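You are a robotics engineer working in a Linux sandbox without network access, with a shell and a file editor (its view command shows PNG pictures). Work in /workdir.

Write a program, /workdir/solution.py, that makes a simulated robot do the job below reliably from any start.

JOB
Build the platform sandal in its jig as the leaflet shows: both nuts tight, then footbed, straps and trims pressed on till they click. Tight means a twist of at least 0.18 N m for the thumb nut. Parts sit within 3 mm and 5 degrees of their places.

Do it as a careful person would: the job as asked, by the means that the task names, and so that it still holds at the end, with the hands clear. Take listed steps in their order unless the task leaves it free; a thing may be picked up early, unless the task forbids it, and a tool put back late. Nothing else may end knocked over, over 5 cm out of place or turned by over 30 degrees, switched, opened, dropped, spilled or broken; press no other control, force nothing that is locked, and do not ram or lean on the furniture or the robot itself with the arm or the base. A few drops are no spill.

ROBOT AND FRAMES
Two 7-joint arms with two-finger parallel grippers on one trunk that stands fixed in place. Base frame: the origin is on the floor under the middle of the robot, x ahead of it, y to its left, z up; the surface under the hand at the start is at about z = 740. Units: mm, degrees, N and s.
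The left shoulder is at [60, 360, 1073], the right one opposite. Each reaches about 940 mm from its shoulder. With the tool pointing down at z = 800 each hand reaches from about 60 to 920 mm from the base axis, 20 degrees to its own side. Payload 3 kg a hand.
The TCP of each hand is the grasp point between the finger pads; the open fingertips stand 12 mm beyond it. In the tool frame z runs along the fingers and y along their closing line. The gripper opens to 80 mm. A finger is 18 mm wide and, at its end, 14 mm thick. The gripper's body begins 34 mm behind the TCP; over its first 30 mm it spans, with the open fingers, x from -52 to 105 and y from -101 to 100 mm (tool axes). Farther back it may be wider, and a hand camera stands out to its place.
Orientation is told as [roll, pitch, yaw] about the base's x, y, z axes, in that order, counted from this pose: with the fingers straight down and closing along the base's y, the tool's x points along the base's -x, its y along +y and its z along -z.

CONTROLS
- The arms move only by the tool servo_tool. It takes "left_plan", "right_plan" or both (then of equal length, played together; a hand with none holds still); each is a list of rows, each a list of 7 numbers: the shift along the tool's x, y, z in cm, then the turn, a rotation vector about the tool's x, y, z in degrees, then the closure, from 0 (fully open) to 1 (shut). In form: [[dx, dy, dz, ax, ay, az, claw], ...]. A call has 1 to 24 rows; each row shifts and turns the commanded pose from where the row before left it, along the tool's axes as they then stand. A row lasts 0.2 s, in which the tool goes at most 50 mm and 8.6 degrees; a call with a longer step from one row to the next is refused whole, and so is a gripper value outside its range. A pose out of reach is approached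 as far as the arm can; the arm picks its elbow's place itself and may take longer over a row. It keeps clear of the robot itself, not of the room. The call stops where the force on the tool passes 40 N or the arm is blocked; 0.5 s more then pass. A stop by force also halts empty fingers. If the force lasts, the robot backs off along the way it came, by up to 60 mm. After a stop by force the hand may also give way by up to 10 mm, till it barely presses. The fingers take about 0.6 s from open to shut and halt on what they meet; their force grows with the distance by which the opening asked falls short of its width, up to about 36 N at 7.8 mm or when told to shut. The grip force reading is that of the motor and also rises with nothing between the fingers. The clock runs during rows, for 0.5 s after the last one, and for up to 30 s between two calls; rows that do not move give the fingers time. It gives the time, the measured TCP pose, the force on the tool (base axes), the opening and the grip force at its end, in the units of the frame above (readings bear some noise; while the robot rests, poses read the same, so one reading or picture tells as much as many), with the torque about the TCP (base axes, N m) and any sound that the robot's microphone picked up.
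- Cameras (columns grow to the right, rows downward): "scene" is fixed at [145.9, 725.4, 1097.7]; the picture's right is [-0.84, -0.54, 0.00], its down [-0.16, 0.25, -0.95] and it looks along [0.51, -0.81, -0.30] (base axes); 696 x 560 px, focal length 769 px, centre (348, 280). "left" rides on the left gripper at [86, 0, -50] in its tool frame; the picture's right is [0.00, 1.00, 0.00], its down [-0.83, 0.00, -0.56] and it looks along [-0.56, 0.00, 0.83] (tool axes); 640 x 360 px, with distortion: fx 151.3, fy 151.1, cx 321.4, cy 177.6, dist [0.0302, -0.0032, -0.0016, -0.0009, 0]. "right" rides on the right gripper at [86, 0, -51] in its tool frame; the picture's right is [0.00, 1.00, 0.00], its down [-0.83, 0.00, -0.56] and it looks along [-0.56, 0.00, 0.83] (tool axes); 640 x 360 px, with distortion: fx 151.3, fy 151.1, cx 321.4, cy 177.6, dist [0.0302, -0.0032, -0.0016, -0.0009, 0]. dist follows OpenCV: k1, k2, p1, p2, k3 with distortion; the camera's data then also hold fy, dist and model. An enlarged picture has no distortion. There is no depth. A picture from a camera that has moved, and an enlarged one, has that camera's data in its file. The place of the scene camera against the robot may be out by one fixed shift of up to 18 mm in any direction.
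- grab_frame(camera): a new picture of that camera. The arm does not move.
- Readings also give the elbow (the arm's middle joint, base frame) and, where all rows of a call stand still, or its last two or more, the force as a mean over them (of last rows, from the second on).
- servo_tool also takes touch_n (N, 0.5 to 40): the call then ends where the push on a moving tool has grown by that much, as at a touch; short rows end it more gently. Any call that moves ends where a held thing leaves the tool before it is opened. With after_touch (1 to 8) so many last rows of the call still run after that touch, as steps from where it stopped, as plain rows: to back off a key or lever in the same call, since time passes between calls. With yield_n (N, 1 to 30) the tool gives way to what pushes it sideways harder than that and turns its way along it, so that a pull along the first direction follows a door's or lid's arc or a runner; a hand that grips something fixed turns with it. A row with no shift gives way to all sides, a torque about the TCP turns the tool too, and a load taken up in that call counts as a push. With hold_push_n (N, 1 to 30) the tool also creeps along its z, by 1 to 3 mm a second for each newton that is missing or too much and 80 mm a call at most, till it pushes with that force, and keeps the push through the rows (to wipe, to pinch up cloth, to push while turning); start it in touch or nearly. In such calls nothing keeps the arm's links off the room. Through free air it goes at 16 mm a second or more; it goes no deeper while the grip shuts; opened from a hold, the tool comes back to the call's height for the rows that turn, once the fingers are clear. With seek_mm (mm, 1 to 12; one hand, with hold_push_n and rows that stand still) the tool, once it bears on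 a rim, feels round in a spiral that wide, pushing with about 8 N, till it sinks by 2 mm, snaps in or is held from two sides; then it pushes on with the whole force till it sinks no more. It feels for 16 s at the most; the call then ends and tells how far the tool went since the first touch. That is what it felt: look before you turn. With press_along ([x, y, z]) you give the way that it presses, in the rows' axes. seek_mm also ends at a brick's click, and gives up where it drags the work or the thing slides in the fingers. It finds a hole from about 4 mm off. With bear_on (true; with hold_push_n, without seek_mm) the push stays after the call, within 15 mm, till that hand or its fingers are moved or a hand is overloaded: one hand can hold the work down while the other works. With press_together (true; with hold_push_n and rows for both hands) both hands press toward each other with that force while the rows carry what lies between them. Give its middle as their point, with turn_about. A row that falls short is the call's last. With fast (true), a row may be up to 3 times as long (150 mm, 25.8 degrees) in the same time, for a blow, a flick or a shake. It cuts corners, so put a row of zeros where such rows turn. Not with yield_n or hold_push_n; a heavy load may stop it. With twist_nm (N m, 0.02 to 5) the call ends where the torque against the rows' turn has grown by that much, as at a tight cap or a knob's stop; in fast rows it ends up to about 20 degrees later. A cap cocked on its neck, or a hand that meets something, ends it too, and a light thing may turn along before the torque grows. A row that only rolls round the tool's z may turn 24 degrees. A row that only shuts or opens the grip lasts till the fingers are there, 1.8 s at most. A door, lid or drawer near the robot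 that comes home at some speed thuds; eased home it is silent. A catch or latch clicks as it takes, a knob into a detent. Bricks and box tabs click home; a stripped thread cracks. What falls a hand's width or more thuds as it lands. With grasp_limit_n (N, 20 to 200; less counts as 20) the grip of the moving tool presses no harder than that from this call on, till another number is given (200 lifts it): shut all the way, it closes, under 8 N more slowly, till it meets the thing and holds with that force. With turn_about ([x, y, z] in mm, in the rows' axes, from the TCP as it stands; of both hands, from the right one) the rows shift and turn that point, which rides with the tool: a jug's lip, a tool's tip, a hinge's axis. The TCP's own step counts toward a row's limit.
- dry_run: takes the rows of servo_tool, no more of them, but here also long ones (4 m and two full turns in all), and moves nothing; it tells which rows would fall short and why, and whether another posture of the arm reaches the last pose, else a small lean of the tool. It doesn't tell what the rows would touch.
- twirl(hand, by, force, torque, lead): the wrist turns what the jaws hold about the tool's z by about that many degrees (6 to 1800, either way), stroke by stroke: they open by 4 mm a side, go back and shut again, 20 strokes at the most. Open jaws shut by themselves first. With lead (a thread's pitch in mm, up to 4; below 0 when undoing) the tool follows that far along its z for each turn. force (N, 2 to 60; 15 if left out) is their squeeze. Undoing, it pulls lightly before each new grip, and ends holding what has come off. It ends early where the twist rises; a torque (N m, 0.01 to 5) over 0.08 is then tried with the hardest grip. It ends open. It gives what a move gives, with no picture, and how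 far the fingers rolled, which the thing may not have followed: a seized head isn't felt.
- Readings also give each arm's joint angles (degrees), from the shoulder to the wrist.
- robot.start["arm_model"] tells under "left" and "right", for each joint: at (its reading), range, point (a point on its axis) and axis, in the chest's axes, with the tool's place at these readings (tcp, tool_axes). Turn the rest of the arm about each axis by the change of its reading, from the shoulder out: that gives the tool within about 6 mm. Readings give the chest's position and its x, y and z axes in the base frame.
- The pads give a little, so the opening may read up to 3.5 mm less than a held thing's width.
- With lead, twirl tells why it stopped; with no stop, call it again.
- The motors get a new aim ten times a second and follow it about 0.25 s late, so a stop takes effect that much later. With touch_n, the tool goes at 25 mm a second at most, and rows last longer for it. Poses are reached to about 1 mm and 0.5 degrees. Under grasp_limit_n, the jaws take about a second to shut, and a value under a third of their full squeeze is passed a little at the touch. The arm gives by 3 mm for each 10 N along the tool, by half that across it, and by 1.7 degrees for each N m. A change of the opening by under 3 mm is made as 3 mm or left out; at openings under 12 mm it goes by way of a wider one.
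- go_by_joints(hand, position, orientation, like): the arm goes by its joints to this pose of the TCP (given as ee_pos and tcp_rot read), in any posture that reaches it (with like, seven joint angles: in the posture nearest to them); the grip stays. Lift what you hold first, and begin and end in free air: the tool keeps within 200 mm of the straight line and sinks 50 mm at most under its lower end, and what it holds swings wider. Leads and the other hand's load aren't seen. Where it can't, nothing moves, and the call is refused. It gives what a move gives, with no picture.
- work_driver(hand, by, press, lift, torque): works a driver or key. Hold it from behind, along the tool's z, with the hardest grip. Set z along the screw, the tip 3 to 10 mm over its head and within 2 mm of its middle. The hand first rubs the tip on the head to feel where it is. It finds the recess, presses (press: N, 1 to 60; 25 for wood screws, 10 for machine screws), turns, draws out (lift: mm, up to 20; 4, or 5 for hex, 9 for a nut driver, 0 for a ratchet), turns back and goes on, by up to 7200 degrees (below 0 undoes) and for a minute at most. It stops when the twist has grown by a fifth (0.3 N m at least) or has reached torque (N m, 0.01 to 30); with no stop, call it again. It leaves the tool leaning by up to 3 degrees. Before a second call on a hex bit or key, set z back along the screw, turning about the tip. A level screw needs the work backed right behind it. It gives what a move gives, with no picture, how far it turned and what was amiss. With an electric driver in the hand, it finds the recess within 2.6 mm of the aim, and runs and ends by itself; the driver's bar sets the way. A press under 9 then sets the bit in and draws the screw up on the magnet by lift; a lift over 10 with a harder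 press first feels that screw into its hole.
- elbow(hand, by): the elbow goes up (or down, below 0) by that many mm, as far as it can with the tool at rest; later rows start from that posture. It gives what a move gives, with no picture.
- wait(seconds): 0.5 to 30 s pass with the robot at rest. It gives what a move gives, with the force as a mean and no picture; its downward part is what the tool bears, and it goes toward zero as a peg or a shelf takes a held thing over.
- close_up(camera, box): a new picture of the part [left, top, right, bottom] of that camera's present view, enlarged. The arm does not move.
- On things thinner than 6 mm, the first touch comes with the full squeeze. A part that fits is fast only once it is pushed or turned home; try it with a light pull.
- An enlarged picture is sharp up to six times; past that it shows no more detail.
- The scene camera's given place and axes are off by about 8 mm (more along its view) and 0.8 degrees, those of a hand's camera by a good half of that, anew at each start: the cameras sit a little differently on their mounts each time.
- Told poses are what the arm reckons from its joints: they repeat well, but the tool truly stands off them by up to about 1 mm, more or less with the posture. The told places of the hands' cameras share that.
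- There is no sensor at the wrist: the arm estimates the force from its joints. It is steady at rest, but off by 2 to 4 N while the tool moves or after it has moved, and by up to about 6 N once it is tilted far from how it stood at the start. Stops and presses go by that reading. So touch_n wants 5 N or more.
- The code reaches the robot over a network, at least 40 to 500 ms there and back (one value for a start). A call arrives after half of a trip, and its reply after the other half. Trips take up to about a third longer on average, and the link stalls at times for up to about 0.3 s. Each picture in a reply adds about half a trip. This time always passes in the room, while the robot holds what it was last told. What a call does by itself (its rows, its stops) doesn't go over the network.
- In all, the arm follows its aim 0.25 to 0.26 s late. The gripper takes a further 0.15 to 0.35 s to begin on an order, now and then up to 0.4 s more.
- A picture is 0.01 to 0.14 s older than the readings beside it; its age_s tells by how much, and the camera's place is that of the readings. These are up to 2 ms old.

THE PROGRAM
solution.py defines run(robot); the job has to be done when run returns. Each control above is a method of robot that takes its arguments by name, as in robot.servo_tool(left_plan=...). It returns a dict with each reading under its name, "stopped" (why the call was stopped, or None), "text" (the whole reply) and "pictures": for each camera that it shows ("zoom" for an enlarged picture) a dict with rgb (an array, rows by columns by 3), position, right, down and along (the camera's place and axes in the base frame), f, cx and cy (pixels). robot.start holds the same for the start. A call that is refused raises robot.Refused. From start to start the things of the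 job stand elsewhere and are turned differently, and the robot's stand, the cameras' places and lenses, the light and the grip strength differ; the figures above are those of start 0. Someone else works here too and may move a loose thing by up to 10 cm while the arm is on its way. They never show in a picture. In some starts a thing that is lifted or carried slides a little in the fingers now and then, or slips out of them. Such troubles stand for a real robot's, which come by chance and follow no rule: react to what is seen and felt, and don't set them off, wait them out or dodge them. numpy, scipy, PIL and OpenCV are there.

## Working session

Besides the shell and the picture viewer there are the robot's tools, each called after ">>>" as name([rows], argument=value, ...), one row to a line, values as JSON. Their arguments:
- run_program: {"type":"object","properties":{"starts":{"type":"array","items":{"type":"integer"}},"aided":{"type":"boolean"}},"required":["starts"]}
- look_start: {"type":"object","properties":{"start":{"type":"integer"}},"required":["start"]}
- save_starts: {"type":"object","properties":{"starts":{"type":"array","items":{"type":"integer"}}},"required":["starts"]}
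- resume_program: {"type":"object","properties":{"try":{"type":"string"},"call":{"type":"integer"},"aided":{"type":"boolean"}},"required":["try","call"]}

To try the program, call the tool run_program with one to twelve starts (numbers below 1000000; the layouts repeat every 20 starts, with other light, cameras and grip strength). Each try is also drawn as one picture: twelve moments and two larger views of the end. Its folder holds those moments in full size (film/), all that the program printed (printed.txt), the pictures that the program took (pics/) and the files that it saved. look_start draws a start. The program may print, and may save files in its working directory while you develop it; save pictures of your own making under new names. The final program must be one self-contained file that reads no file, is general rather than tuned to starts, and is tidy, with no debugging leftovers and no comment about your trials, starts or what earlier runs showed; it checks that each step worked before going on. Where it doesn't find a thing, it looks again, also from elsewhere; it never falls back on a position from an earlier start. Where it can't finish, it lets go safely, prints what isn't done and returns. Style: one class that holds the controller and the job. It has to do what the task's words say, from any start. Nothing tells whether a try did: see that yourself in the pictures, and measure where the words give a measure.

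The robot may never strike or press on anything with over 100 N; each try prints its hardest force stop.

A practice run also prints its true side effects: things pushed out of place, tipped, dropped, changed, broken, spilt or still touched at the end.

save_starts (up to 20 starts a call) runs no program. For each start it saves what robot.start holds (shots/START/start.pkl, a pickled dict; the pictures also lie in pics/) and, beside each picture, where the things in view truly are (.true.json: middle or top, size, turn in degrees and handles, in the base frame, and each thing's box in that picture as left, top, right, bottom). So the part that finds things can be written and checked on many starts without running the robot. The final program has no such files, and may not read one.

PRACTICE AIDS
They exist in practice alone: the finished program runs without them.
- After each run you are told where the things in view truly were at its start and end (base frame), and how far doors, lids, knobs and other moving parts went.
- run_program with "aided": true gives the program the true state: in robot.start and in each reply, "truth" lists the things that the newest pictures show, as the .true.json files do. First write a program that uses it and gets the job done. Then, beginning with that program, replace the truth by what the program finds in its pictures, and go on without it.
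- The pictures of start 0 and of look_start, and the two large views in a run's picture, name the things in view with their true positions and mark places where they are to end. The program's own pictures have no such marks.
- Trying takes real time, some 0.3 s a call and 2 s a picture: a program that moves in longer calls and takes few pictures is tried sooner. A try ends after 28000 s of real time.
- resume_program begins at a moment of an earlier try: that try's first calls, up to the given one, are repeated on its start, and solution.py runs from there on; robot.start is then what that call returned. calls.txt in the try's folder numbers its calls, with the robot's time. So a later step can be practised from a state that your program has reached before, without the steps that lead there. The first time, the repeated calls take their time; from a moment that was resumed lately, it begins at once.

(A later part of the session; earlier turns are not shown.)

```bash
cd /workdir; wc -l src/*.py dev/final_034.py; cat dev/final.sh; cat src/a_shapes.py
```

```text
   401 src/a_shapes.py
   160 src/b_robot.py
   176 src/c_vision.py
    71 src/d_find.py
   217 src/e_scan.py
   237 src/f_plan.py
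   403 src/g_job.py
  1609 dev/final_034.py
  3274 total
#!/bin/bash
# the tidy program: the sources without the dev notes
cd /workdir
{ cat src/a_shapes.py; printf '\n\n'; cat src/[b-z]_*.py; printf '\n\ndef run(robot):\n    SandalBuilder(robot).build()\n'; } | grep -v 'self\.note(' | python -c "
import sys,re
s=sys.stdin.read()
s=re.sub(r'\n{4,}','\n\n\n',s)
s=re.sub(r'\n*(    # ---- )',r'\n\n\1',s)
sys.stdout.write(s)" > ${1:-solution.py}
python -m py_compile ${1:-solution.py} && wc -l ${1:-solution.py}
awk 'length>120' ${1:-solution.py}
"""Builds the platform sandal of the leaflet with two arms and their hand cameras.

Units are mm, degrees and N.  A pose is a 4 x 4 matrix in the base frame.  A part's own frame has
its origin in the middle of its underside and z up; a sole's x points to its toe.
"""
import itertools
from collections import Counter, namedtuple
from types import SimpleNamespace

import cv2
import numpy as np
from scipy import ndimage
from scipy.interpolate import CubicSpline
from scipy.spatial.transform import Rotation

# The kit.
SOLE_HALF = [(-112, 0), (-110.4, 10), (-104.7, 20), (-96, 27.1), (-84, 30.9), (-72, 31), (-54, 29.4),
             (-30, 28), (-6, 29.7), (12, 32.6), (30, 37), (45, 40.2), (60, 41.1), (78, 39.2),
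             (90, 34.7), (102, 24.9), (108.3, 15.5), (112, 0)]
OUTSOLE, LAYER, FOOTBED, NUT = 8.0, 12.0, 16.0, 10.0        # thicknesses
STUDS, STUD_TOP, PITCH = (22.0, -82.0), 78.0, 1.25
TIGHT = 0.28        # N m: a reading that proves a nut tight, with room for the reading's error
STRAPS = {      # where its slots lie, the height to hold it at, and half of its middle line
    "toe strap": SimpleNamespace(slot=60.0, hold=23.5, half=[
        (33.5, 0), (33.5, 8.3), (33, 17.9), (30.4, 29.4), (23.3, 40.3), (11.9, 46.7), (0, 48.3)]),
    "instep strap": SimpleNamespace(slot=-30.0, hold=50.0, half=[
        (21, 0), (21, 7.8), (22.5, 26.1), (25.5, 46.1), (24.9, 60.1), (16, 70.9), (0, 74.5)])}
# Where a sole can be gripped, with its width there and the room to leave; and where it can be touched to drag it.
SOLE_GRIPS = ((-30, 57, 17), (-22, 57, 17), (-38, 57, 17), (-6, 61, 12), (-56, 60, 12), (-78, 62, 12))
SOLE_SPOTS = tuple(itertools.product((5, -45, 50), (0, 16, -16)))
SOLES = ("outsole", "blue layer", "yellow layer", "footbed")
TRIMS = ("daisy", "button")
ROLLERS = ("nut", "button")     # once dropped, these can stand on their edge

# The workplace, in the outsole's axes: the board, and boxes for the jig's blocks and what lies beside the board.
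BOARD_X, BOARD_Y, BOARD = (-450, 450), (-75, 225), 10.0
FIXTURES = [((-124, -15, 0), (-112, 15, 6)), ((112, -15, 0), (124, 15, 6)),
            ((-92, 32, 0), (-68, 44, 6)), ((-92, -44, 0), (-68, -32, 6)),
            ((44, 41, 0), (68, 53, 6)), ((44, -53, 0), (68, -41, 6)),
            ((478, -160, -10), (640, 320, 85)), ((-640, -160, -10), (-510, 320, 48))]
SPARE_SPOTS = [(x, y, 0) for x in (215, 300) for y in (-15, 75, 165)] + [(x, -170, -BOARD) for x in (110, 220, 330)]
LEAFLET = ((-212, 247, -10), (212, 382, 260))       # it leans from one corner to the other

# The leaflet's steps: a part, how it is fixed, the x and z of its seat on the outsole, how far above
# the seat it meets what guides it there, and by how much it must sink from that to be in the guide.
Step = namedtuple("Step", "kind fixing x z rise sink")
STEPS = [*(Step(f"{colour} layer", "stack", 0, 8 + 12 * index, 70 - 12 * index, 4.5)
           for index, colour in enumerate(("blue", "yellow", "blue", "yellow", "blue"))),
         *(Step("nut", "screw", x, 68, 11, 1.2) for x in STUDS), Step("footbed", "click", 0, 69, 9, 3.5),
         Step("toe strap", "click", 60, 75.5, 10.5, 3.5), Step("instep strap", "click", -30, 75.5, 10.5, 3.5),
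         Step("daisy", "click", 60, 128.5, 5.5, 2.2), Step("button", "click", -30, 154.5, 4.5, 2.2)]

# Colour cues: weights of log red, green and blue that fall from a part to its surroundings.
BLUE, YELLOW, RED, DARK, LIGHT, ANY = np.array([
    (-0.8, 0, 0.8), (0.2, 0.8, -1), (1, -1, 0), (-0.3, -0.3, -0.3), (0.3, 0.3, 0.3), (0, 0, 0)])
# What a part's middle looks like: for each cue, the values at which the part is ruled out and likely.
COLOURS = {"outsole": [(DARK, 0.3, 0.6), (BLUE, 0.6, 0.3)],
           "blue layer": [(BLUE, 0.2, 0.5)], "yellow layer": [(YELLOW, 0.1, 0.3)],
           "footbed": [(BLUE, 0.3, 0.1), (YELLOW, 0.6, 0.35), (DARK, 0.9, 0.6)],
           **dict.fromkeys(("nut", *TRIMS), [(YELLOW, 0.05, 0.3), (RED, 0.7, 0.45)])}
# How far (pixels) an edge is sought in each round of a fit that starts near its goal, or far from it.
NEAR, FAR = (12, 8, 5, 3, 2), (24, 16, 12, 8, 8, 5, 3, 2)
# How a strap can rest (a rotation vector), and after what turn it then looks the same again.
STRAP_RESTS = (((0, 90, 0), 360), ((0, 0, 0), 180), ((95, 0, 0), 360), ((135, 0, 0), 360))

# The robot.  A box is its low and its high corner; those of the palm are in the tool frame.
SIDES = {"left": 1, "right": -1}
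PALM = [((-24, -101, -60), (24, 101, -34)), ((-32, -101, -108), (32, 101, -60)), ((-52, -24, -100), (-24, 24, -46)),
        ((32, -10, -108), (90, 10, -65)), ((72, -18, -90), (116, 18, -41)), ((-58, -101, -260), (90, 101, -108))]
WRIST, WRIST_SWEEP, WRIST_RADIUS = 207.0, 100.0, 52.0       # its rounded links sweep a disc behind the tool
TIP = 12.0          # how far the fingers reach beyond the tool's point
GIVE = 0.3          # mm by which the arm gives along the tool for each newton
UPPER_ARM, FOREARM, WRIST_OFFSET = 327.0, 393.0, 88.0
PARK = (560, 160, 15)       # from the left shoulder
UPRIGHT = [-15, 5, 0, 110, 0, 65, -15]      # about an arm's joint angles there, with the elbow up
TABLE = 740.0
TRIES, ALIKE = 12, 4    # how many tries a step gets, and how many of them may fail in the same way, slips aside
# Yaw, lean, sway and distance of the views in which a hand's camera is checked.
CALIBRATION_VIEWS = ((170, 22, 0, 280), (175, 32, -15, 180), (130, 5, 18, 200), (85, 25, -20, 170),
                     (45, 5, 15, 250), (-5, 5, -10, 180), (-60, 20, 0, 210))
# The spots over which a hand surveys its half of the board; each new survey takes the next three.
SURVEY_SPOTS = (((290, 70), (50, 70), (200, -140)), ((380, 110), (150, 130), (300, -120)),
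                ((330, 40), (100, 100), (120, -180)))
# A spiral of sideways shifts at which a part is offered to its guide, one after the other.
HOPS = [0.65 * np.sqrt(k % 32) * np.array([np.cos(2.4 * k), np.sin(2.4 * k), 0]) for k in range(48)]

UP = np.array([0.0, 0.0, 1.0])
DOWN = np.diag([-1.0, 1.0, -1.0])
CORNERS = np.array(list(itertools.product((0, 1), repeat=3)))


def turn(vector):
    """The rotation matrix of a rotation vector in degrees."""
    return Rotation.from_rotvec(vector, degrees=True).as_matrix()


def rotvec(matrix):
    return Rotation.from_matrix(matrix[:3, :3]).as_rotvec(degrees=True)


def frame(shift=(0, 0, 0), rotation=(0, 0, 0)):
    """A pose from a position and a rotation vector or matrix."""
    pose = np.eye(4)
    pose[:3, :3] = turn(rotation) if np.ndim(rotation) == 1 else rotation
    pose[:3, 3] = shift
    return pose


def inverse(pose):
    return frame(-pose[:3, :3].T @ pose[:3, 3], pose[:3, :3].T)


def placed(pose, points):
    return np.asarray(points, float) @ pose[:3, :3].T + pose[:3, 3]


def raised(pose, height):
    return frame(pose[:3, 3] + height * UP, pose[:3, :3])


def backed(tool, distance):
    return frame(tool[:3, 3] - distance * tool[:3, 2], tool[:3, :3])


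def apart(a, b):
    """The distance and the angle between two poses."""
    return np.linalg.norm(a[:3, 3] - b[:3, 3]), np.linalg.norm(rotvec(inverse(a) @ b))


def toward(a, b, share):
    """The pose that lies this share of the way from one pose to another."""
    step = inverse(a) @ b
    return a @ frame(share * step[:3, 3], share * rotvec(step))


def slant(pose):
    """The angle between a pose's z axis and the vertical."""
    return np.degrees(np.arccos(min(abs(pose[2, 2]), 1.0)))


def unit(vectors):
    return vectors / np.maximum(np.linalg.norm(vectors, axis=-1, keepdims=True), 1e-9)


def heading(vector):
    return np.degrees(np.arctan2(vector[1], vector[0]))


def corners(box):
    return np.asarray(box, float)[CORNERS, (0, 1, 2)]


def best_first(options):
    return sorted((option for option in options if np.isfinite(option.cost)), key=lambda option: option.cost)


def best_fit(fits):
    return max(fits, key=lambda fit: fit[1])


def likeness(kind, colours):
    """How well log colours suit a part, from 0 to 1."""
    return np.prod([np.clip((colours @ cue - low) / (high - low), 0, 1) for cue, low, high in COLOURS[kind]], axis=0)


def convincing(kind, quality):
    """Whether a fit on the sandal, where edges lie close together, is too good to be a mistaken one."""
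    return quality > (0.52 if kind in STRAPS else 0.6)


def tipped(part):
    return part.kind in ROLLERS and part.pose[2, 2] < 0.5


def hand_boxes(gap):
    """The hand with its fingers `gap` apart."""
    fingers = [np.sort([(-wide, side * gap / 2, back), (wide, side * (gap / 2 + thick), front)], axis=0)
               for side in (1, -1) for wide, thick, back, front in ((9, 14, -10, TIP), (11, 30, -34, -10))]
    return np.array(fingers + PALM, float)


def spaced(line, step):
    """Evenly spaced points along an open polyline."""
    way = np.r_[0, np.cumsum(np.linalg.norm(np.diff(line, axis=0), axis=1))]
    at = np.linspace(0, way[-1], int(way[-1] / step) + 2)
    return np.column_stack([np.interp(at, way, column) for column in line.T])


def smooth(knots, step, ends="not-a-knot"):
    """Evenly spaced points on the spline through the knots."""
    way = np.r_[0, np.cumsum(np.linalg.norm(np.diff(knots, axis=0), axis=1))]
    return spaced(CubicSpline(way, knots, bc_type=ends)(np.linspace(0, way[-1], 600)), step)


def ring(radius, count=24, x=0.0):
    angle = np.linspace(0, 2 * np.pi, count, endpoint=False)
    return np.column_stack([x + radius * np.cos(angle), radius * np.sin(angle)])


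def oblong(x0, x1, y0, y1):
    return np.array([(x0, y0), (x1, y0), (x1, y1), (x0, y1)], float)


def grid(x, y, cell):
    return np.dstack(np.meshgrid(np.arange(*x, cell), np.arange(*y, cell), indexing="ij"))


def at_height(points, z):
    return np.concatenate([points, np.broadcast_to(z, points.shape[:-1])[..., None]], axis=-1)


def prism(outline, low, high, cue, step=2.0, top=None, axes=np.eye(3)):
    """Samples of the edges of an upright prism over an anticlockwise outline.

    A sample has a point, a tangent, the normals of its two faces and a colour cue.  It shows where
    just one of the faces is in sight; a crease (the upper rim, if `top` gives its cue) shows always.
    """
    ahead = np.roll(outline, -1, axis=0)
    tangents = at_height(unit(ahead - outline), 0)
    walls = np.cross(tangents, UP)
    rows = []
    for a, b, tangent, wall, before in zip(outline, ahead, tangents, walls, np.roll(walls, 1, axis=0)):
        count = max(1, round(np.linalg.norm(b - a) / step))
        for point in a + (b - a) * (np.arange(count)[:, None] + 0.5) / count:
            rows.append([[*point, high], tangent, UP, wall, cue if top is None else top, top is not None])
            if low < high:
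                rows.append([[*point, low], tangent, -UP, wall, cue, False])
        for z in np.arange(low + step / 2, high, step):
            rows.append([[*a, z], UP, before, wall, cue, False])
    point, tangent, one, two, cues, crease = (np.array(column) for column in zip(*rows))
    return dict(point=point @ axes, tangent=tangent @ axes, one=one @ axes, two=two @ axes, cue=cues,
                crease=crease)


def opening(outline, z, cue):
    """The rim of a hole or slot."""
    return prism(outline[::-1], z, z, cue, 1.0, top=cue)


def lathe(profile, cue, crease=None):
    """The rings at which the profile (radius, z) of a round part bends."""
    slopes, rings = unit(np.diff(profile, axis=0)), []
    for (radius, z), *sides in zip(profile[1:], slopes, slopes[1:]):
        rim = prism(ring(radius, 48), z, z, cue, 1.4, top=crease)
        two, one = (dz * rim["two"] - dr * UP for dr, dz in sides)
        rings.append({**rim, "one": one, "two": two})
    return rings


def shape(pieces, cloud, period, **more):
    """A part: its edges, a cloud of points on it, and the turn after which it fits its seat again."""
    edges = {key: np.concatenate([piece[key] for piece in pieces]) for key in pieces[0]}
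    box = np.array([cloud.min(axis=0), cloud.max(axis=0)])
    return SimpleNamespace(**edges, cloud=cloud, box=box, middle=box.mean(axis=0), period=period, **more)


def flat_shape(pieces, outline, face, period, top=None):
    size = np.abs(outline).max()
    spots = grid((-size, size), (-size, size), 4.0).reshape(-1, 2)
    inside = spots[[cv2.pointPolygonTest(outline.astype(np.float32), spot, False) > 0 for spot in spots]]
    cloud = np.vstack([at_height(inside, face - 1), at_height(outline, face), at_height(outline, 0)])
    return shape(pieces, cloud, period, outline=outline, size=size, face=face, top=top or face, skin=None)


def strap_shape(half):
    """An arch 25 wide (x) and 3 thick, with a tab at each foot and a stud on its crown."""
    half = np.array(half, float)
    line = smooth(np.vstack([half[1:], half[-2:0:-1] * (-1, 1)]), 2.5, ((1, (0, 1)), (1, (0, -1))))
    normal = unit(np.gradient(line, axis=0))[:, ::-1] * (1, -1)
    axes = np.array([(0, 1, 0), (0, 0, 1), (1, 0, 0)], float)
    outer, inner, crown = line + 1.5 * normal, line - 1.5 * normal, half[-1, 1]
    pieces = [prism(np.vstack([outer, inner[::-1]]), -12.5, 12.5, RED, axes=axes),
              prism(ring(8.3), crown + 2.5, crown + 2.5, -RED, top=-RED)]
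    cells = [(np.array([outer[i], outer[i + 1], inner[i + 1], inner[i]]), 12.5) for i in range(len(line) - 1)]
    for foot in (half[0, 0], -half[0, 0]):
        tab = oblong(foot - 1.5, foot + 1.5, 0, half[1, 1])
        pieces.append(prism(tab, -10, 10, RED, 1.0, axes=axes))
        cells.append((tab, 10))
    skin = np.array([np.vstack([at_height(cell, -w), at_height(cell, w)]) @ axes for cell, w in cells])
    outside = spaced(np.vstack([(outer[0, 0], 0), outer, (outer[-1, 0], 0)]), 3.0)
    cloud = np.vstack([at_height(outside, w) @ axes for w in np.linspace(-12.5, 12.5, 5)]
                      + [at_height(inner, w) @ axes for w in (-12.5, 12.5)] + [at_height(ring(3, 6), crown + 9)])
    return shape(pieces, cloud, 180, top=crown + 9, skin=skin,
                 line=at_height(line, 0) @ axes, normal=at_height(normal, 0) @ axes)


def daisy_shape():
    """Eight petals on a hidden hub, round a yellow cone."""
    half = np.array([(19.1, 0), (18.4, 2.35), (15.8, 4.4), (12, 5)])
    petal = smooth(np.vstack([half[:0:-1] * (1, -1), half]), 1.5)
    petals = np.vstack([petal[:-1] @ turn([0, 0, angle])[:2, :2].T for angle in range(0, 360, 45)])
    heart = lathe([(0, 12.3), (6.4, 12.3), (5.3, 14.8), (0, 14.8)], YELLOW)
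    return flat_shape([prism(petals, 6.8, 11.8, ANY, 1.5, top=ANY), *heart], petals, 11.8, 45, top=15)


def button_shape():
    """A round wall that meets a low dome in a crease."""
    profile = [(11, 0), (11, 10), (8.3, 12.4), (0, 14)]
    wall = prism(ring(11), 0, 10, YELLOW, 1.4)
    wall = {key: column[wall["point"][:, 2] < 10] for key, column in wall.items()}
    return flat_shape([wall, *lathe(profile, YELLOW), *lathe(profile[:3], YELLOW, ANY)], ring(11), 10.5, 15, top=14)


def kit_shapes():
    half = np.array(SOLE_HALF, float)
    sole = smooth(np.vstack([half * (1, -1), half[-2::-1]]), 3.0, "periodic")[:-1]
    holes = [opening(ring(4.6, 28, x), LAYER, ANY) for x in STUDS]
    slots = [opening(oblong(s.slot - 10.6, s.slot + 10.6, y - 2.4, y + 2.4), FOOTBED, LIGHT)
             for s in STRAPS.values() for y in (s.half[0][0], -s.half[0][0])]
    nut, plate = ring(13, 12), ring(8.3, 32)
    return {
        "outsole": flat_shape([prism(sole, 0, OUTSOLE, DARK, 3)], sole, OUTSOLE, 360),
        "blue layer": flat_shape([prism(sole, 0, LAYER, BLUE, 3), *holes], sole, LAYER, 360),
        "yellow layer": flat_shape([prism(sole, 0, LAYER, YELLOW, 3), *holes], sole, LAYER, 360),
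        "footbed": flat_shape([prism(sole, 0, FOOTBED, RED, 3, top=ANY), *slots], sole, FOOTBED, 360),
        "nut": flat_shape([prism(nut, 0, NUT, YELLOW, 1, top=ANY), opening(ring(4.3), NUT, LIGHT)], nut, NUT, 30),
        "daisy": daisy_shape(),
        "button": button_shape(),
        "plate": flat_shape([prism(plate, 0, 0, -RED, top=-RED)], plate, 0, 360),
        "stud": flat_shape([prism(ring(4), 0, 9, -BLUE, 0.7)], ring(4), 9, 360),
        **{kind: strap_shape(strap.half) for kind, strap in STRAPS.items()}}


def grip(point, closing, approach, width, spare=12.0, final=False, lean=None, settling=np.eye(4)):
    """A way to hold a part: the tool's pose in the part's frame, and whether it will do for fitting it.

    A grip for tipping has the rotation in which the part is set down, and the move by which it then settles.
    """
    rotation = np.column_stack([np.cross(closing, approach), closing, approach])
    return SimpleNamespace(pose=frame(point, rotation), width=width, gap=min(width + spare, 80.0), final=final,
                           lean=lean, settling=settling)


def tipping_grips(model):
    """Across the rim of a part that is on its edge or upside down, to bring it a quarter turn nearer to upright."""
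    grips = []
    for yaw, way, (lie, height, pitch, lean) in itertools.product(
            range(15, 360, 30), (1, -1), ((90, 7.5, 90, 40), (90, 7.5, 64, 40), (180, 11.3, 156, 106))):
        hinge = turn([0, 0, yaw])[:, 0]
        leaning, fall = turn(-lean * hinge), turn((lean - lie + 90) * hinge)
        foot = model.cloud[np.argmin(model.cloud @ leaning[2])]
        grips.append(grip(model.middle + height * turn(lie * hinge) @ UP, way * hinge, turn(pitch * hinge) @ -UP,
                          2 * model.size, lean=leaning, settling=frame(foot - fall @ foot, fall)))
    return grips


def flat_grips(kind, model):
    """Across a sole, best at its waist, or a small part between its corners; the fingertips just clear the ground."""
    sole = kind in SOLES
    lift = {"daisy": 3.5, "footbed": 3.0}.get(kind, 1.7)
    places = SOLE_GRIPS if sole else [(0, 2 * model.size, 12)]
    grips = tipping_grips(model) if kind in ROLLERS else []
    for (x, width, spare), yaw, pitch in itertools.product(places, range(0, 360, 180 if sole else 15),
                                                           (0, 15, -15, 24, -24, 30, -30, 36, -36)):
        closing = turn([0, 0, yaw + model.period / 2])[:, 1 if sole else 0]
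        approach = turn(pitch * closing) @ -UP
        point = (x, 0, lift - TIP * approach[2] + 9 * np.linalg.norm(approach[:2]))
        fitting = abs(x + 30) < 10 if sole else yaw % model.period == 0
        grips.append(grip(point, closing, approach, width, spare, final=fitting and not pitch))
    return grips


def strap_grips(kind, model):
    """Across both legs; and, only to move the strap, by its wall or across its band."""
    x, y, _ = np.eye(3)
    bends = list(zip(model.line, model.normal))[2:-2]
    walls = [(point, normal, 3, 11) for point, normal in bends[::3] if abs(point[1]) > 17]
    walls.append(((model.line[:, 2].max() + 3.75) * UP, UP, 10.5, 5.5))     # over its stud
    grips = []
    for side in (1, -1):
        for angle, way in itertools.product((0, 15, 25, 30, 35, 40, 45, 50, 60, 75, 90, 105, 120), (1, -1)):
            approach = turn(way * angle * y) @ -UP
            grips.append(grip(STRAPS[kind].hold * UP - 5.5 * approach, side * y, approach, 2 * model.box[1, 1],
                              final=angle <= 50))
        for (point, normal), angle in itertools.product(bends[1::4], (0, 13, -13, 24, -24, 35, -35)):
            grips.append(grip(point, side * x, turn(angle * x) @ -normal, 25))
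        for (point, normal, width, short), way, angle in itertools.product(
                walls, (x, -x), (0, 12, -12, 20, -20, 27, -27, 34, -34, 42, -42)):
            approach = turn(angle * normal) @ way
            grips.append(grip(point - short * approach, side * normal, approach, width, 22))
    return grips


def drag_grips(kind, model, spot):
    """The fingertips on top of a flat part: apart on a sole, and together on a small part."""
    sole = kind in SOLES
    grips = []
    for yaw, roll in itertools.product(range(0, 360, 180 if sole else 30), (0, 12, -12, 24, -24, 36, -36)):
        closing = turn([0, 0, yaw])[:, 0]
        approach = turn(roll * closing) @ -UP
        point = np.array([*spot, model.top + 0.5 + 9 * np.linalg.norm(approach[:2])]) - TIP * approach
        grips.append(grip(point, closing, approach, 72 * sole, 0))
    return grips


def plan_gaps(cloud, solids, shifts):
    """Seen from above, how far a cloud keeps from each solid at each of its shifts; below zero they overlap."""
    ways = ring(1, 72).T
    fronts = np.array([(solid[:, :2] @ ways).max(axis=0) for solid in solids])
    backs = (cloud[:, :2] @ ways).min(axis=0) + shifts[:, :2] @ ways
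    return (backs[:, None] - fronts).max(axis=2)
```

```bash
cd /workdir; cat src/e_scan.py
```

```text
    # ---- Finding parts ----

    def overhead(self, views, spots, height):
        """The views as from above, at a height over the spots: log colours, not a number where unseen."""
        pictures = []
        for view in views:
            pixels = self.project(view, spots + height * UP)
            colours = np.log(self.sample(self.blurred(view, 0.8), pixels) + 12) - view.grey
            pictures.append(np.where(self.sample(view.free, pixels)[..., None] > 0, colours, np.nan))
        return np.array(pictures, np.float32)

    @staticmethod
    def scan(maps, spots, marks, layers, yaws):
        """Slides and turns a template's marks over the maps; gives the best scores with their poses."""
        cell = spots[1, 0, 0] - spots[0, 0, 0]
        pad = int(np.linalg.norm(marks, axis=1).max() / cell) + 2
        rows, columns = maps.shape[1:]
        maps = np.pad(maps.astype(np.float32), ((0, 0), (pad, pad), (pad, pad)))
        best, best_yaw = np.zeros((2, rows, columns))
        for yaw in yaws:
            score = np.zeros((rows, columns), np.float32)
            offsets = np.round(marks @ turn([0, 0, yaw])[:2, :2].T / cell).astype(int) + pad
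            for layer, (i, j) in zip(layers(yaw), offsets):
                score += maps[layer, i:i + rows, j:j + columns]
            best_yaw[score > best] = yaw
            best = np.maximum(best, score)
        return best / len(marks), best_yaw

    @staticmethod
    def peaks(score, yaws, spots, count):
        width = int(20 / (spots[1, 0, 0] - spots[0, 0, 0]))
        tops = np.argwhere((score == ndimage.maximum_filter(score, width)) & (score > 0.25))
        tops = sorted(map(tuple, tops), key=lambda top: -score[top])[:count]
        return [(score[top], frame(spots[top], [0, 0, yaws[top]])) for top in tops]

    def flat_guesses(self, views, kind, spots, count):
        """Likely poses of a flat part, by the edges along its outline and the colour in its middle."""
        model, cell = self.shapes[kind], spots[1, 0, 0] - spots[0, 0, 0]
        pictures = self.overhead(views, spots, model.face)
        slopes = [(np.roll(pictures, -1, axis) - np.roll(pictures, 1, axis)) for axis in (1, 2)]
        along = [np.linalg.norm(np.cos(a) * slopes[0] + np.sin(a) * slopes[1], axis=-1)
                 for a in np.radians(np.arange(0, 180, 22.5))]
        maps = []
        for k in range(8):
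            edge = np.maximum(along[k] - along[k - 4], 0)
            edge = np.nansum(edge / (edge + 0.15), axis=0) / np.maximum(np.isfinite(edge).sum(axis=0), 1)
            maps.append((edge + ndimage.maximum_filter(edge, 3)) / 2)
        line = spaced(np.vstack([model.outline, model.outline[:1]]), max(model.size / 16, 2))
        marks, across = (line[1:] + line[:-1]) / 2, heading(np.diff(line, axis=0).T) + 90
        score, yaws = self.scan(np.array(maps), spots, marks,
                                lambda yaw: np.round((across + yaw) / 22.5).astype(int) % 8,
                                np.arange(0, model.period, min(15, 150 * cell / model.size)))
        colour = np.ma.median(np.ma.masked_invalid(pictures), axis=0).filled(0)
        colour = cv2.GaussianBlur(colour, (0, 0), model.size / 6 / cell)
        return self.peaks(score * likeness(kind, colour), yaws, spots, count)

    def strap_guesses(self, views, kind, spots, count):
        """Likely poses of a strap, by what is red in all views at each of several heights."""
        model, step = self.shapes[kind], 8.0
        red = np.array([np.fmin.reduce(self.overhead(views, spots, z) @ RED) for z in np.arange(4, 90, step)])
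        red = np.clip((np.nan_to_num(red) - 0.3) / 0.3, 0, 1)
        maps = np.concatenate([(red + ndimage.maximum_filter(red, (1, 3, 3))) / 2, 1 - red])
        line, normal = model.line[::3], model.normal[::3]
        band = np.vstack([line + (w, 0, 0) for w in (-8, 0, 8)])
        beside = np.vstack([line + 9 * normal, line - 9 * normal, line[[0, -1]] - 15 * UP])
        guesses = []
        for tilt, period in STRAP_RESTS:
            rest = self.resting(kind, turn(tilt))
            marks = placed(rest, np.vstack([band, beside]))
            layers = np.clip(marks[:, 2] // step, 0, len(red) - 1).astype(int)
            layers[len(band):] += len(red)
            score, yaws = self.scan(maps, spots, marks[:, :2], lambda _: layers, np.arange(0, period, 8))
            guesses += [(top, pose @ rest) for top, pose in self.peaks(score, yaws, spots, count) if top > 0.5]
        return guesses

    def guesses(self, views, kind, x, y, count, level=None):
        """The best guesses at poses of such a part in the ranges x and y, on the ground or at the given level."""
        small = kind not in SOLES and kind not in STRAPS
        border = np.array([-1, 1]) * (np.abs(self.shapes[kind].box - self.shapes[kind].middle).max() + 15)
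        spots = grid(x + border, y + border, 1.25 if small else 2.5)
        spots = at_height(spots, level or self.ground(spots, 0 if small else 35))
        found = (self.strap_guesses if kind in STRAPS else self.flat_guesses)(views, kind, spots, count)
        middle, half = np.mean([x, y], axis=1), np.ptp([x, y], axis=1) / 2 + 15
        return [pose for _, pose in sorted(found, key=lambda guess: -guess[0])
                if all(abs(placed(pose, self.shapes[kind].middle)[:2] - middle) < half)]

    def resting(self, kind, rotation):
        """The pose in which a part, so turned, rests on the origin."""
        model = self.shapes[kind]
        return frame(-np.r_[(rotation @ model.middle)[:2], (model.cloud @ rotation[2]).min()], rotation)

    def middle(self, part):
        return placed(part.pose, self.shapes[part.kind].middle)

    def settle(self, views, kind, guess):
        """A loose part as the views show it near the guess: at rest, unless it clearly leans on something."""
        found = []
        for spread, reaches, doubt in (((4, 4, 0.4, 0.1, 0.1, 8), NEAR, 0), ((6, 6, 0.4, 0.1, 0.1, 10), FAR, 0.03),
                                       ((4, 4, 4, 20, 20, 10), FAR, 0.12)):
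            pose, quality = self.fit(views, kind, guess, spread, reaches=reaches)
            found.append(SimpleNamespace(kind=kind, pose=pose, quality=quality - doubt, views=views, guess=guess))
        return max(found, key=lambda part: part.quality)

    def on_edge(self, part):
        """What a sighting comes to if the part is taken to stand on its edge."""
        rest = self.resting(part.kind, turn([0, 90, 0]) @ turn([0, 0, 15]))
        pose, quality = best_fit(self.fit(part.views, part.kind, frame(part.guess[:3, 3], (0, 0, yaw)) @ rest,
                                          (8, 8, 0.4, 0.1, 0.1, 15), reaches=FAR) for yaw in range(0, 360, 30))
        return SimpleNamespace(kind=part.kind, pose=pose, quality=quality - 0.12)

    def in_sight(self, view, points):
        return self.sample(view.free, self.project(view, points)).mean()

    def sightings(self, hand, views, kinds, x, y):
        """Scans the views for parts of these kinds, and checks each small guess in a closer picture."""
        found, doubts = [], [[] for _ in views]
        for kind in dict.fromkeys(kinds):
            for guess in self.guesses(views, kind, x, y, kinds.count(kind) + 2):
                if kind in SOLES or kind in STRAPS:
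                    found.append(self.settle(views, kind, guess))
                else:
                    cloud = self.cloud(kind, guess)
                    ranks = [apart(view.tool, guess)[0] - 500 * self.in_sight(view, cloud) for view in views]
                    doubts[np.argmin(ranks)].append((kind, guess))
        for view, guesses in reversed(list(zip(views, doubts))):
            closer = []
            for kind, guess in guesses:
                cloud = self.cloud(kind, guess)
                close = next((close for close in closer if self.in_sight(close, cloud) == 1), None)
                if close is None:
                    if not closer:
                        self.travel(hand, view.tool)
                    close = self.shoot(hand, cloud, margin=35)
                    closer.append(close)
                found.append(self.settle([close], kind, guess))
        return found

    def look_round(self, hand, kinds):
        """Looks the hand's half of the board over; gives all that might be a part of these kinds."""
        outward = np.sign(self.board[1, 0]) * SIDES[hand]
        views = []
        for x, y in SURVEY_SPOTS[self.surveys % len(SURVEY_SPOTS)]:
            point = placed(self.board, (outward * x, y, 0))
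            try:
                self.look_from(hand, point, 330, [(-178 * SIDES[hand], lean) for lean in (22, 30, 10, 38, 0, -10, 46)])
            except Trouble:
                continue
            views.append(self.shoot(hand, point + corners([(-190, -250, 0), (200, 250, 0)]), margin=0))
            self.blank(views[-1], self.sandal_solids())
        ends = placed(self.board, [(-40 * outward, BOARD_Y[0] - 220, 0), (520 * outward, BOARD_Y[1] + 50, 0)])
        return self.sightings(hand, views, kinds, *np.sort(ends, axis=0).T[:2]) if views else []

    def look_over_sandal(self, hand, kinds):
        """Gives all that might be a part of these kinds that has dropped onto the sandal or leans against it."""
        soles = [step for step in STEPS[:self.done] if step.kind in SOLES]
        top = max((step.z + self.shapes[step.kind].face for step in soles), default=OUTSOLE)
        point, views, found = placed(self.sandal, (0, 0, top)), [], []
        for sway in (12, -12):
            self.look_from(hand, point, 290, [(-178 * SIDES[hand], lean, sway) for lean in (22, 30, 10, 38, 0)])
            views.append(self.shoot(hand, self.cloud("outsole", raised(self.sandal, top)), margin=75))
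        x, y = point[:2, None] + [(-90, 90), (-170, 170)]
        for kind in dict.fromkeys(kinds):
            for height in (20, 45, STUD_TOP) if kind in SOLES else (top,):
                for guess in self.guesses(views[-1:], kind, x, y, 3, self.level() + height):
                    found.append(self.settle(views, kind, guess))
        fitted = [SimpleNamespace(kind=step.kind, pose=self.seat(step)) for step in STEPS[:self.done]]
        return [part for part in found if not any(self.same_spot(part, other) for other in fitted)]

    def survey(self):
        """Finds the parts that are still to be fitted; while one is in doubt, looks again from elsewhere."""
        found = []
        for _ in SURVEY_SPOTS:
            for hand in SIDES:
                found += self.look_round(hand, [step.kind for step in STEPS[self.done:]])
            self.surveys += 1
            if doubtful := self.choose(found):
                found += self.look_over_sandal(list(SIDES)[self.surveys % 2], doubtful)
            standing = [self.on_edge(part) for part in found if part.kind in doubtful and part.kind in ROLLERS]
            if not self.choose(found + standing):
                return

    def choose(self, found):
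        """Takes the likeliest of the sightings for the loose parts; gives the kinds that are missing or in doubt."""
        missing, self.parts = [step.kind for step in STEPS[self.done:]], []
        for part in sorted(found, key=self.certainty, reverse=True):
            if (part.kind in missing and self.certainty(part) > 0
                    and not any(self.same_spot(part, other) for other in self.parts)):
                self.parts.append(part)
                missing.remove(part.kind)
        return missing + [part.kind for part in self.parts if self.certainty(part) < 0.1]

    @staticmethod
    def certainty(part):
        """By how much a sighting fits better than a mistaken one can."""
        return part.quality - (0.52 if part.kind in STRAPS or part.kind in SOLES else 0.45)

    def same_spot(self, a, b):
        """Whether two sightings claim the same piece of the picture."""
        if (a.kind in SOLES) != (b.kind in SOLES) or (a.kind in STRAPS) != (b.kind in STRAPS):
            return False
        ours, theirs = (self.cloud(part.kind, part.pose)[::3] for part in (a, b))
        nearest = np.linalg.norm(ours[:, None] - theirs, axis=2).min(axis=1)
        return np.mean(nearest < 6) > 0.35

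    def inspect(self, hand, part, doubt=20.0):
        """Brings a loose part's pose up to date from a close picture; it may be so many mm off."""
        view = self.shoot(hand, self.cloud(part.kind, part.pose), margin=doubt + 2)
        x, y = self.middle(part)[:2, None] + (-doubt, doubt)
        guesses = self.guesses([view], part.kind, x, y, 1)
        if tipped(part) and part.kind == "button":      # from afar it is hard to tell on which side its dome is
            guesses.append(frame(2 * self.middle(part) * (1, 1, 0), (0, 0, 180)) @ part.pose)
        kept, *others = (self.settle([view], part.kind, guess) for guess in [part.pose, *guesses])
        seen = max([kept, *(other for other in others if other.quality > kept.quality + 0.07)], key=lambda p: p.quality)
        if self.certainty(seen) < 0:
            raise Trouble(f"the {part.kind} is not where it was")
        part.pose = seen.pose
```

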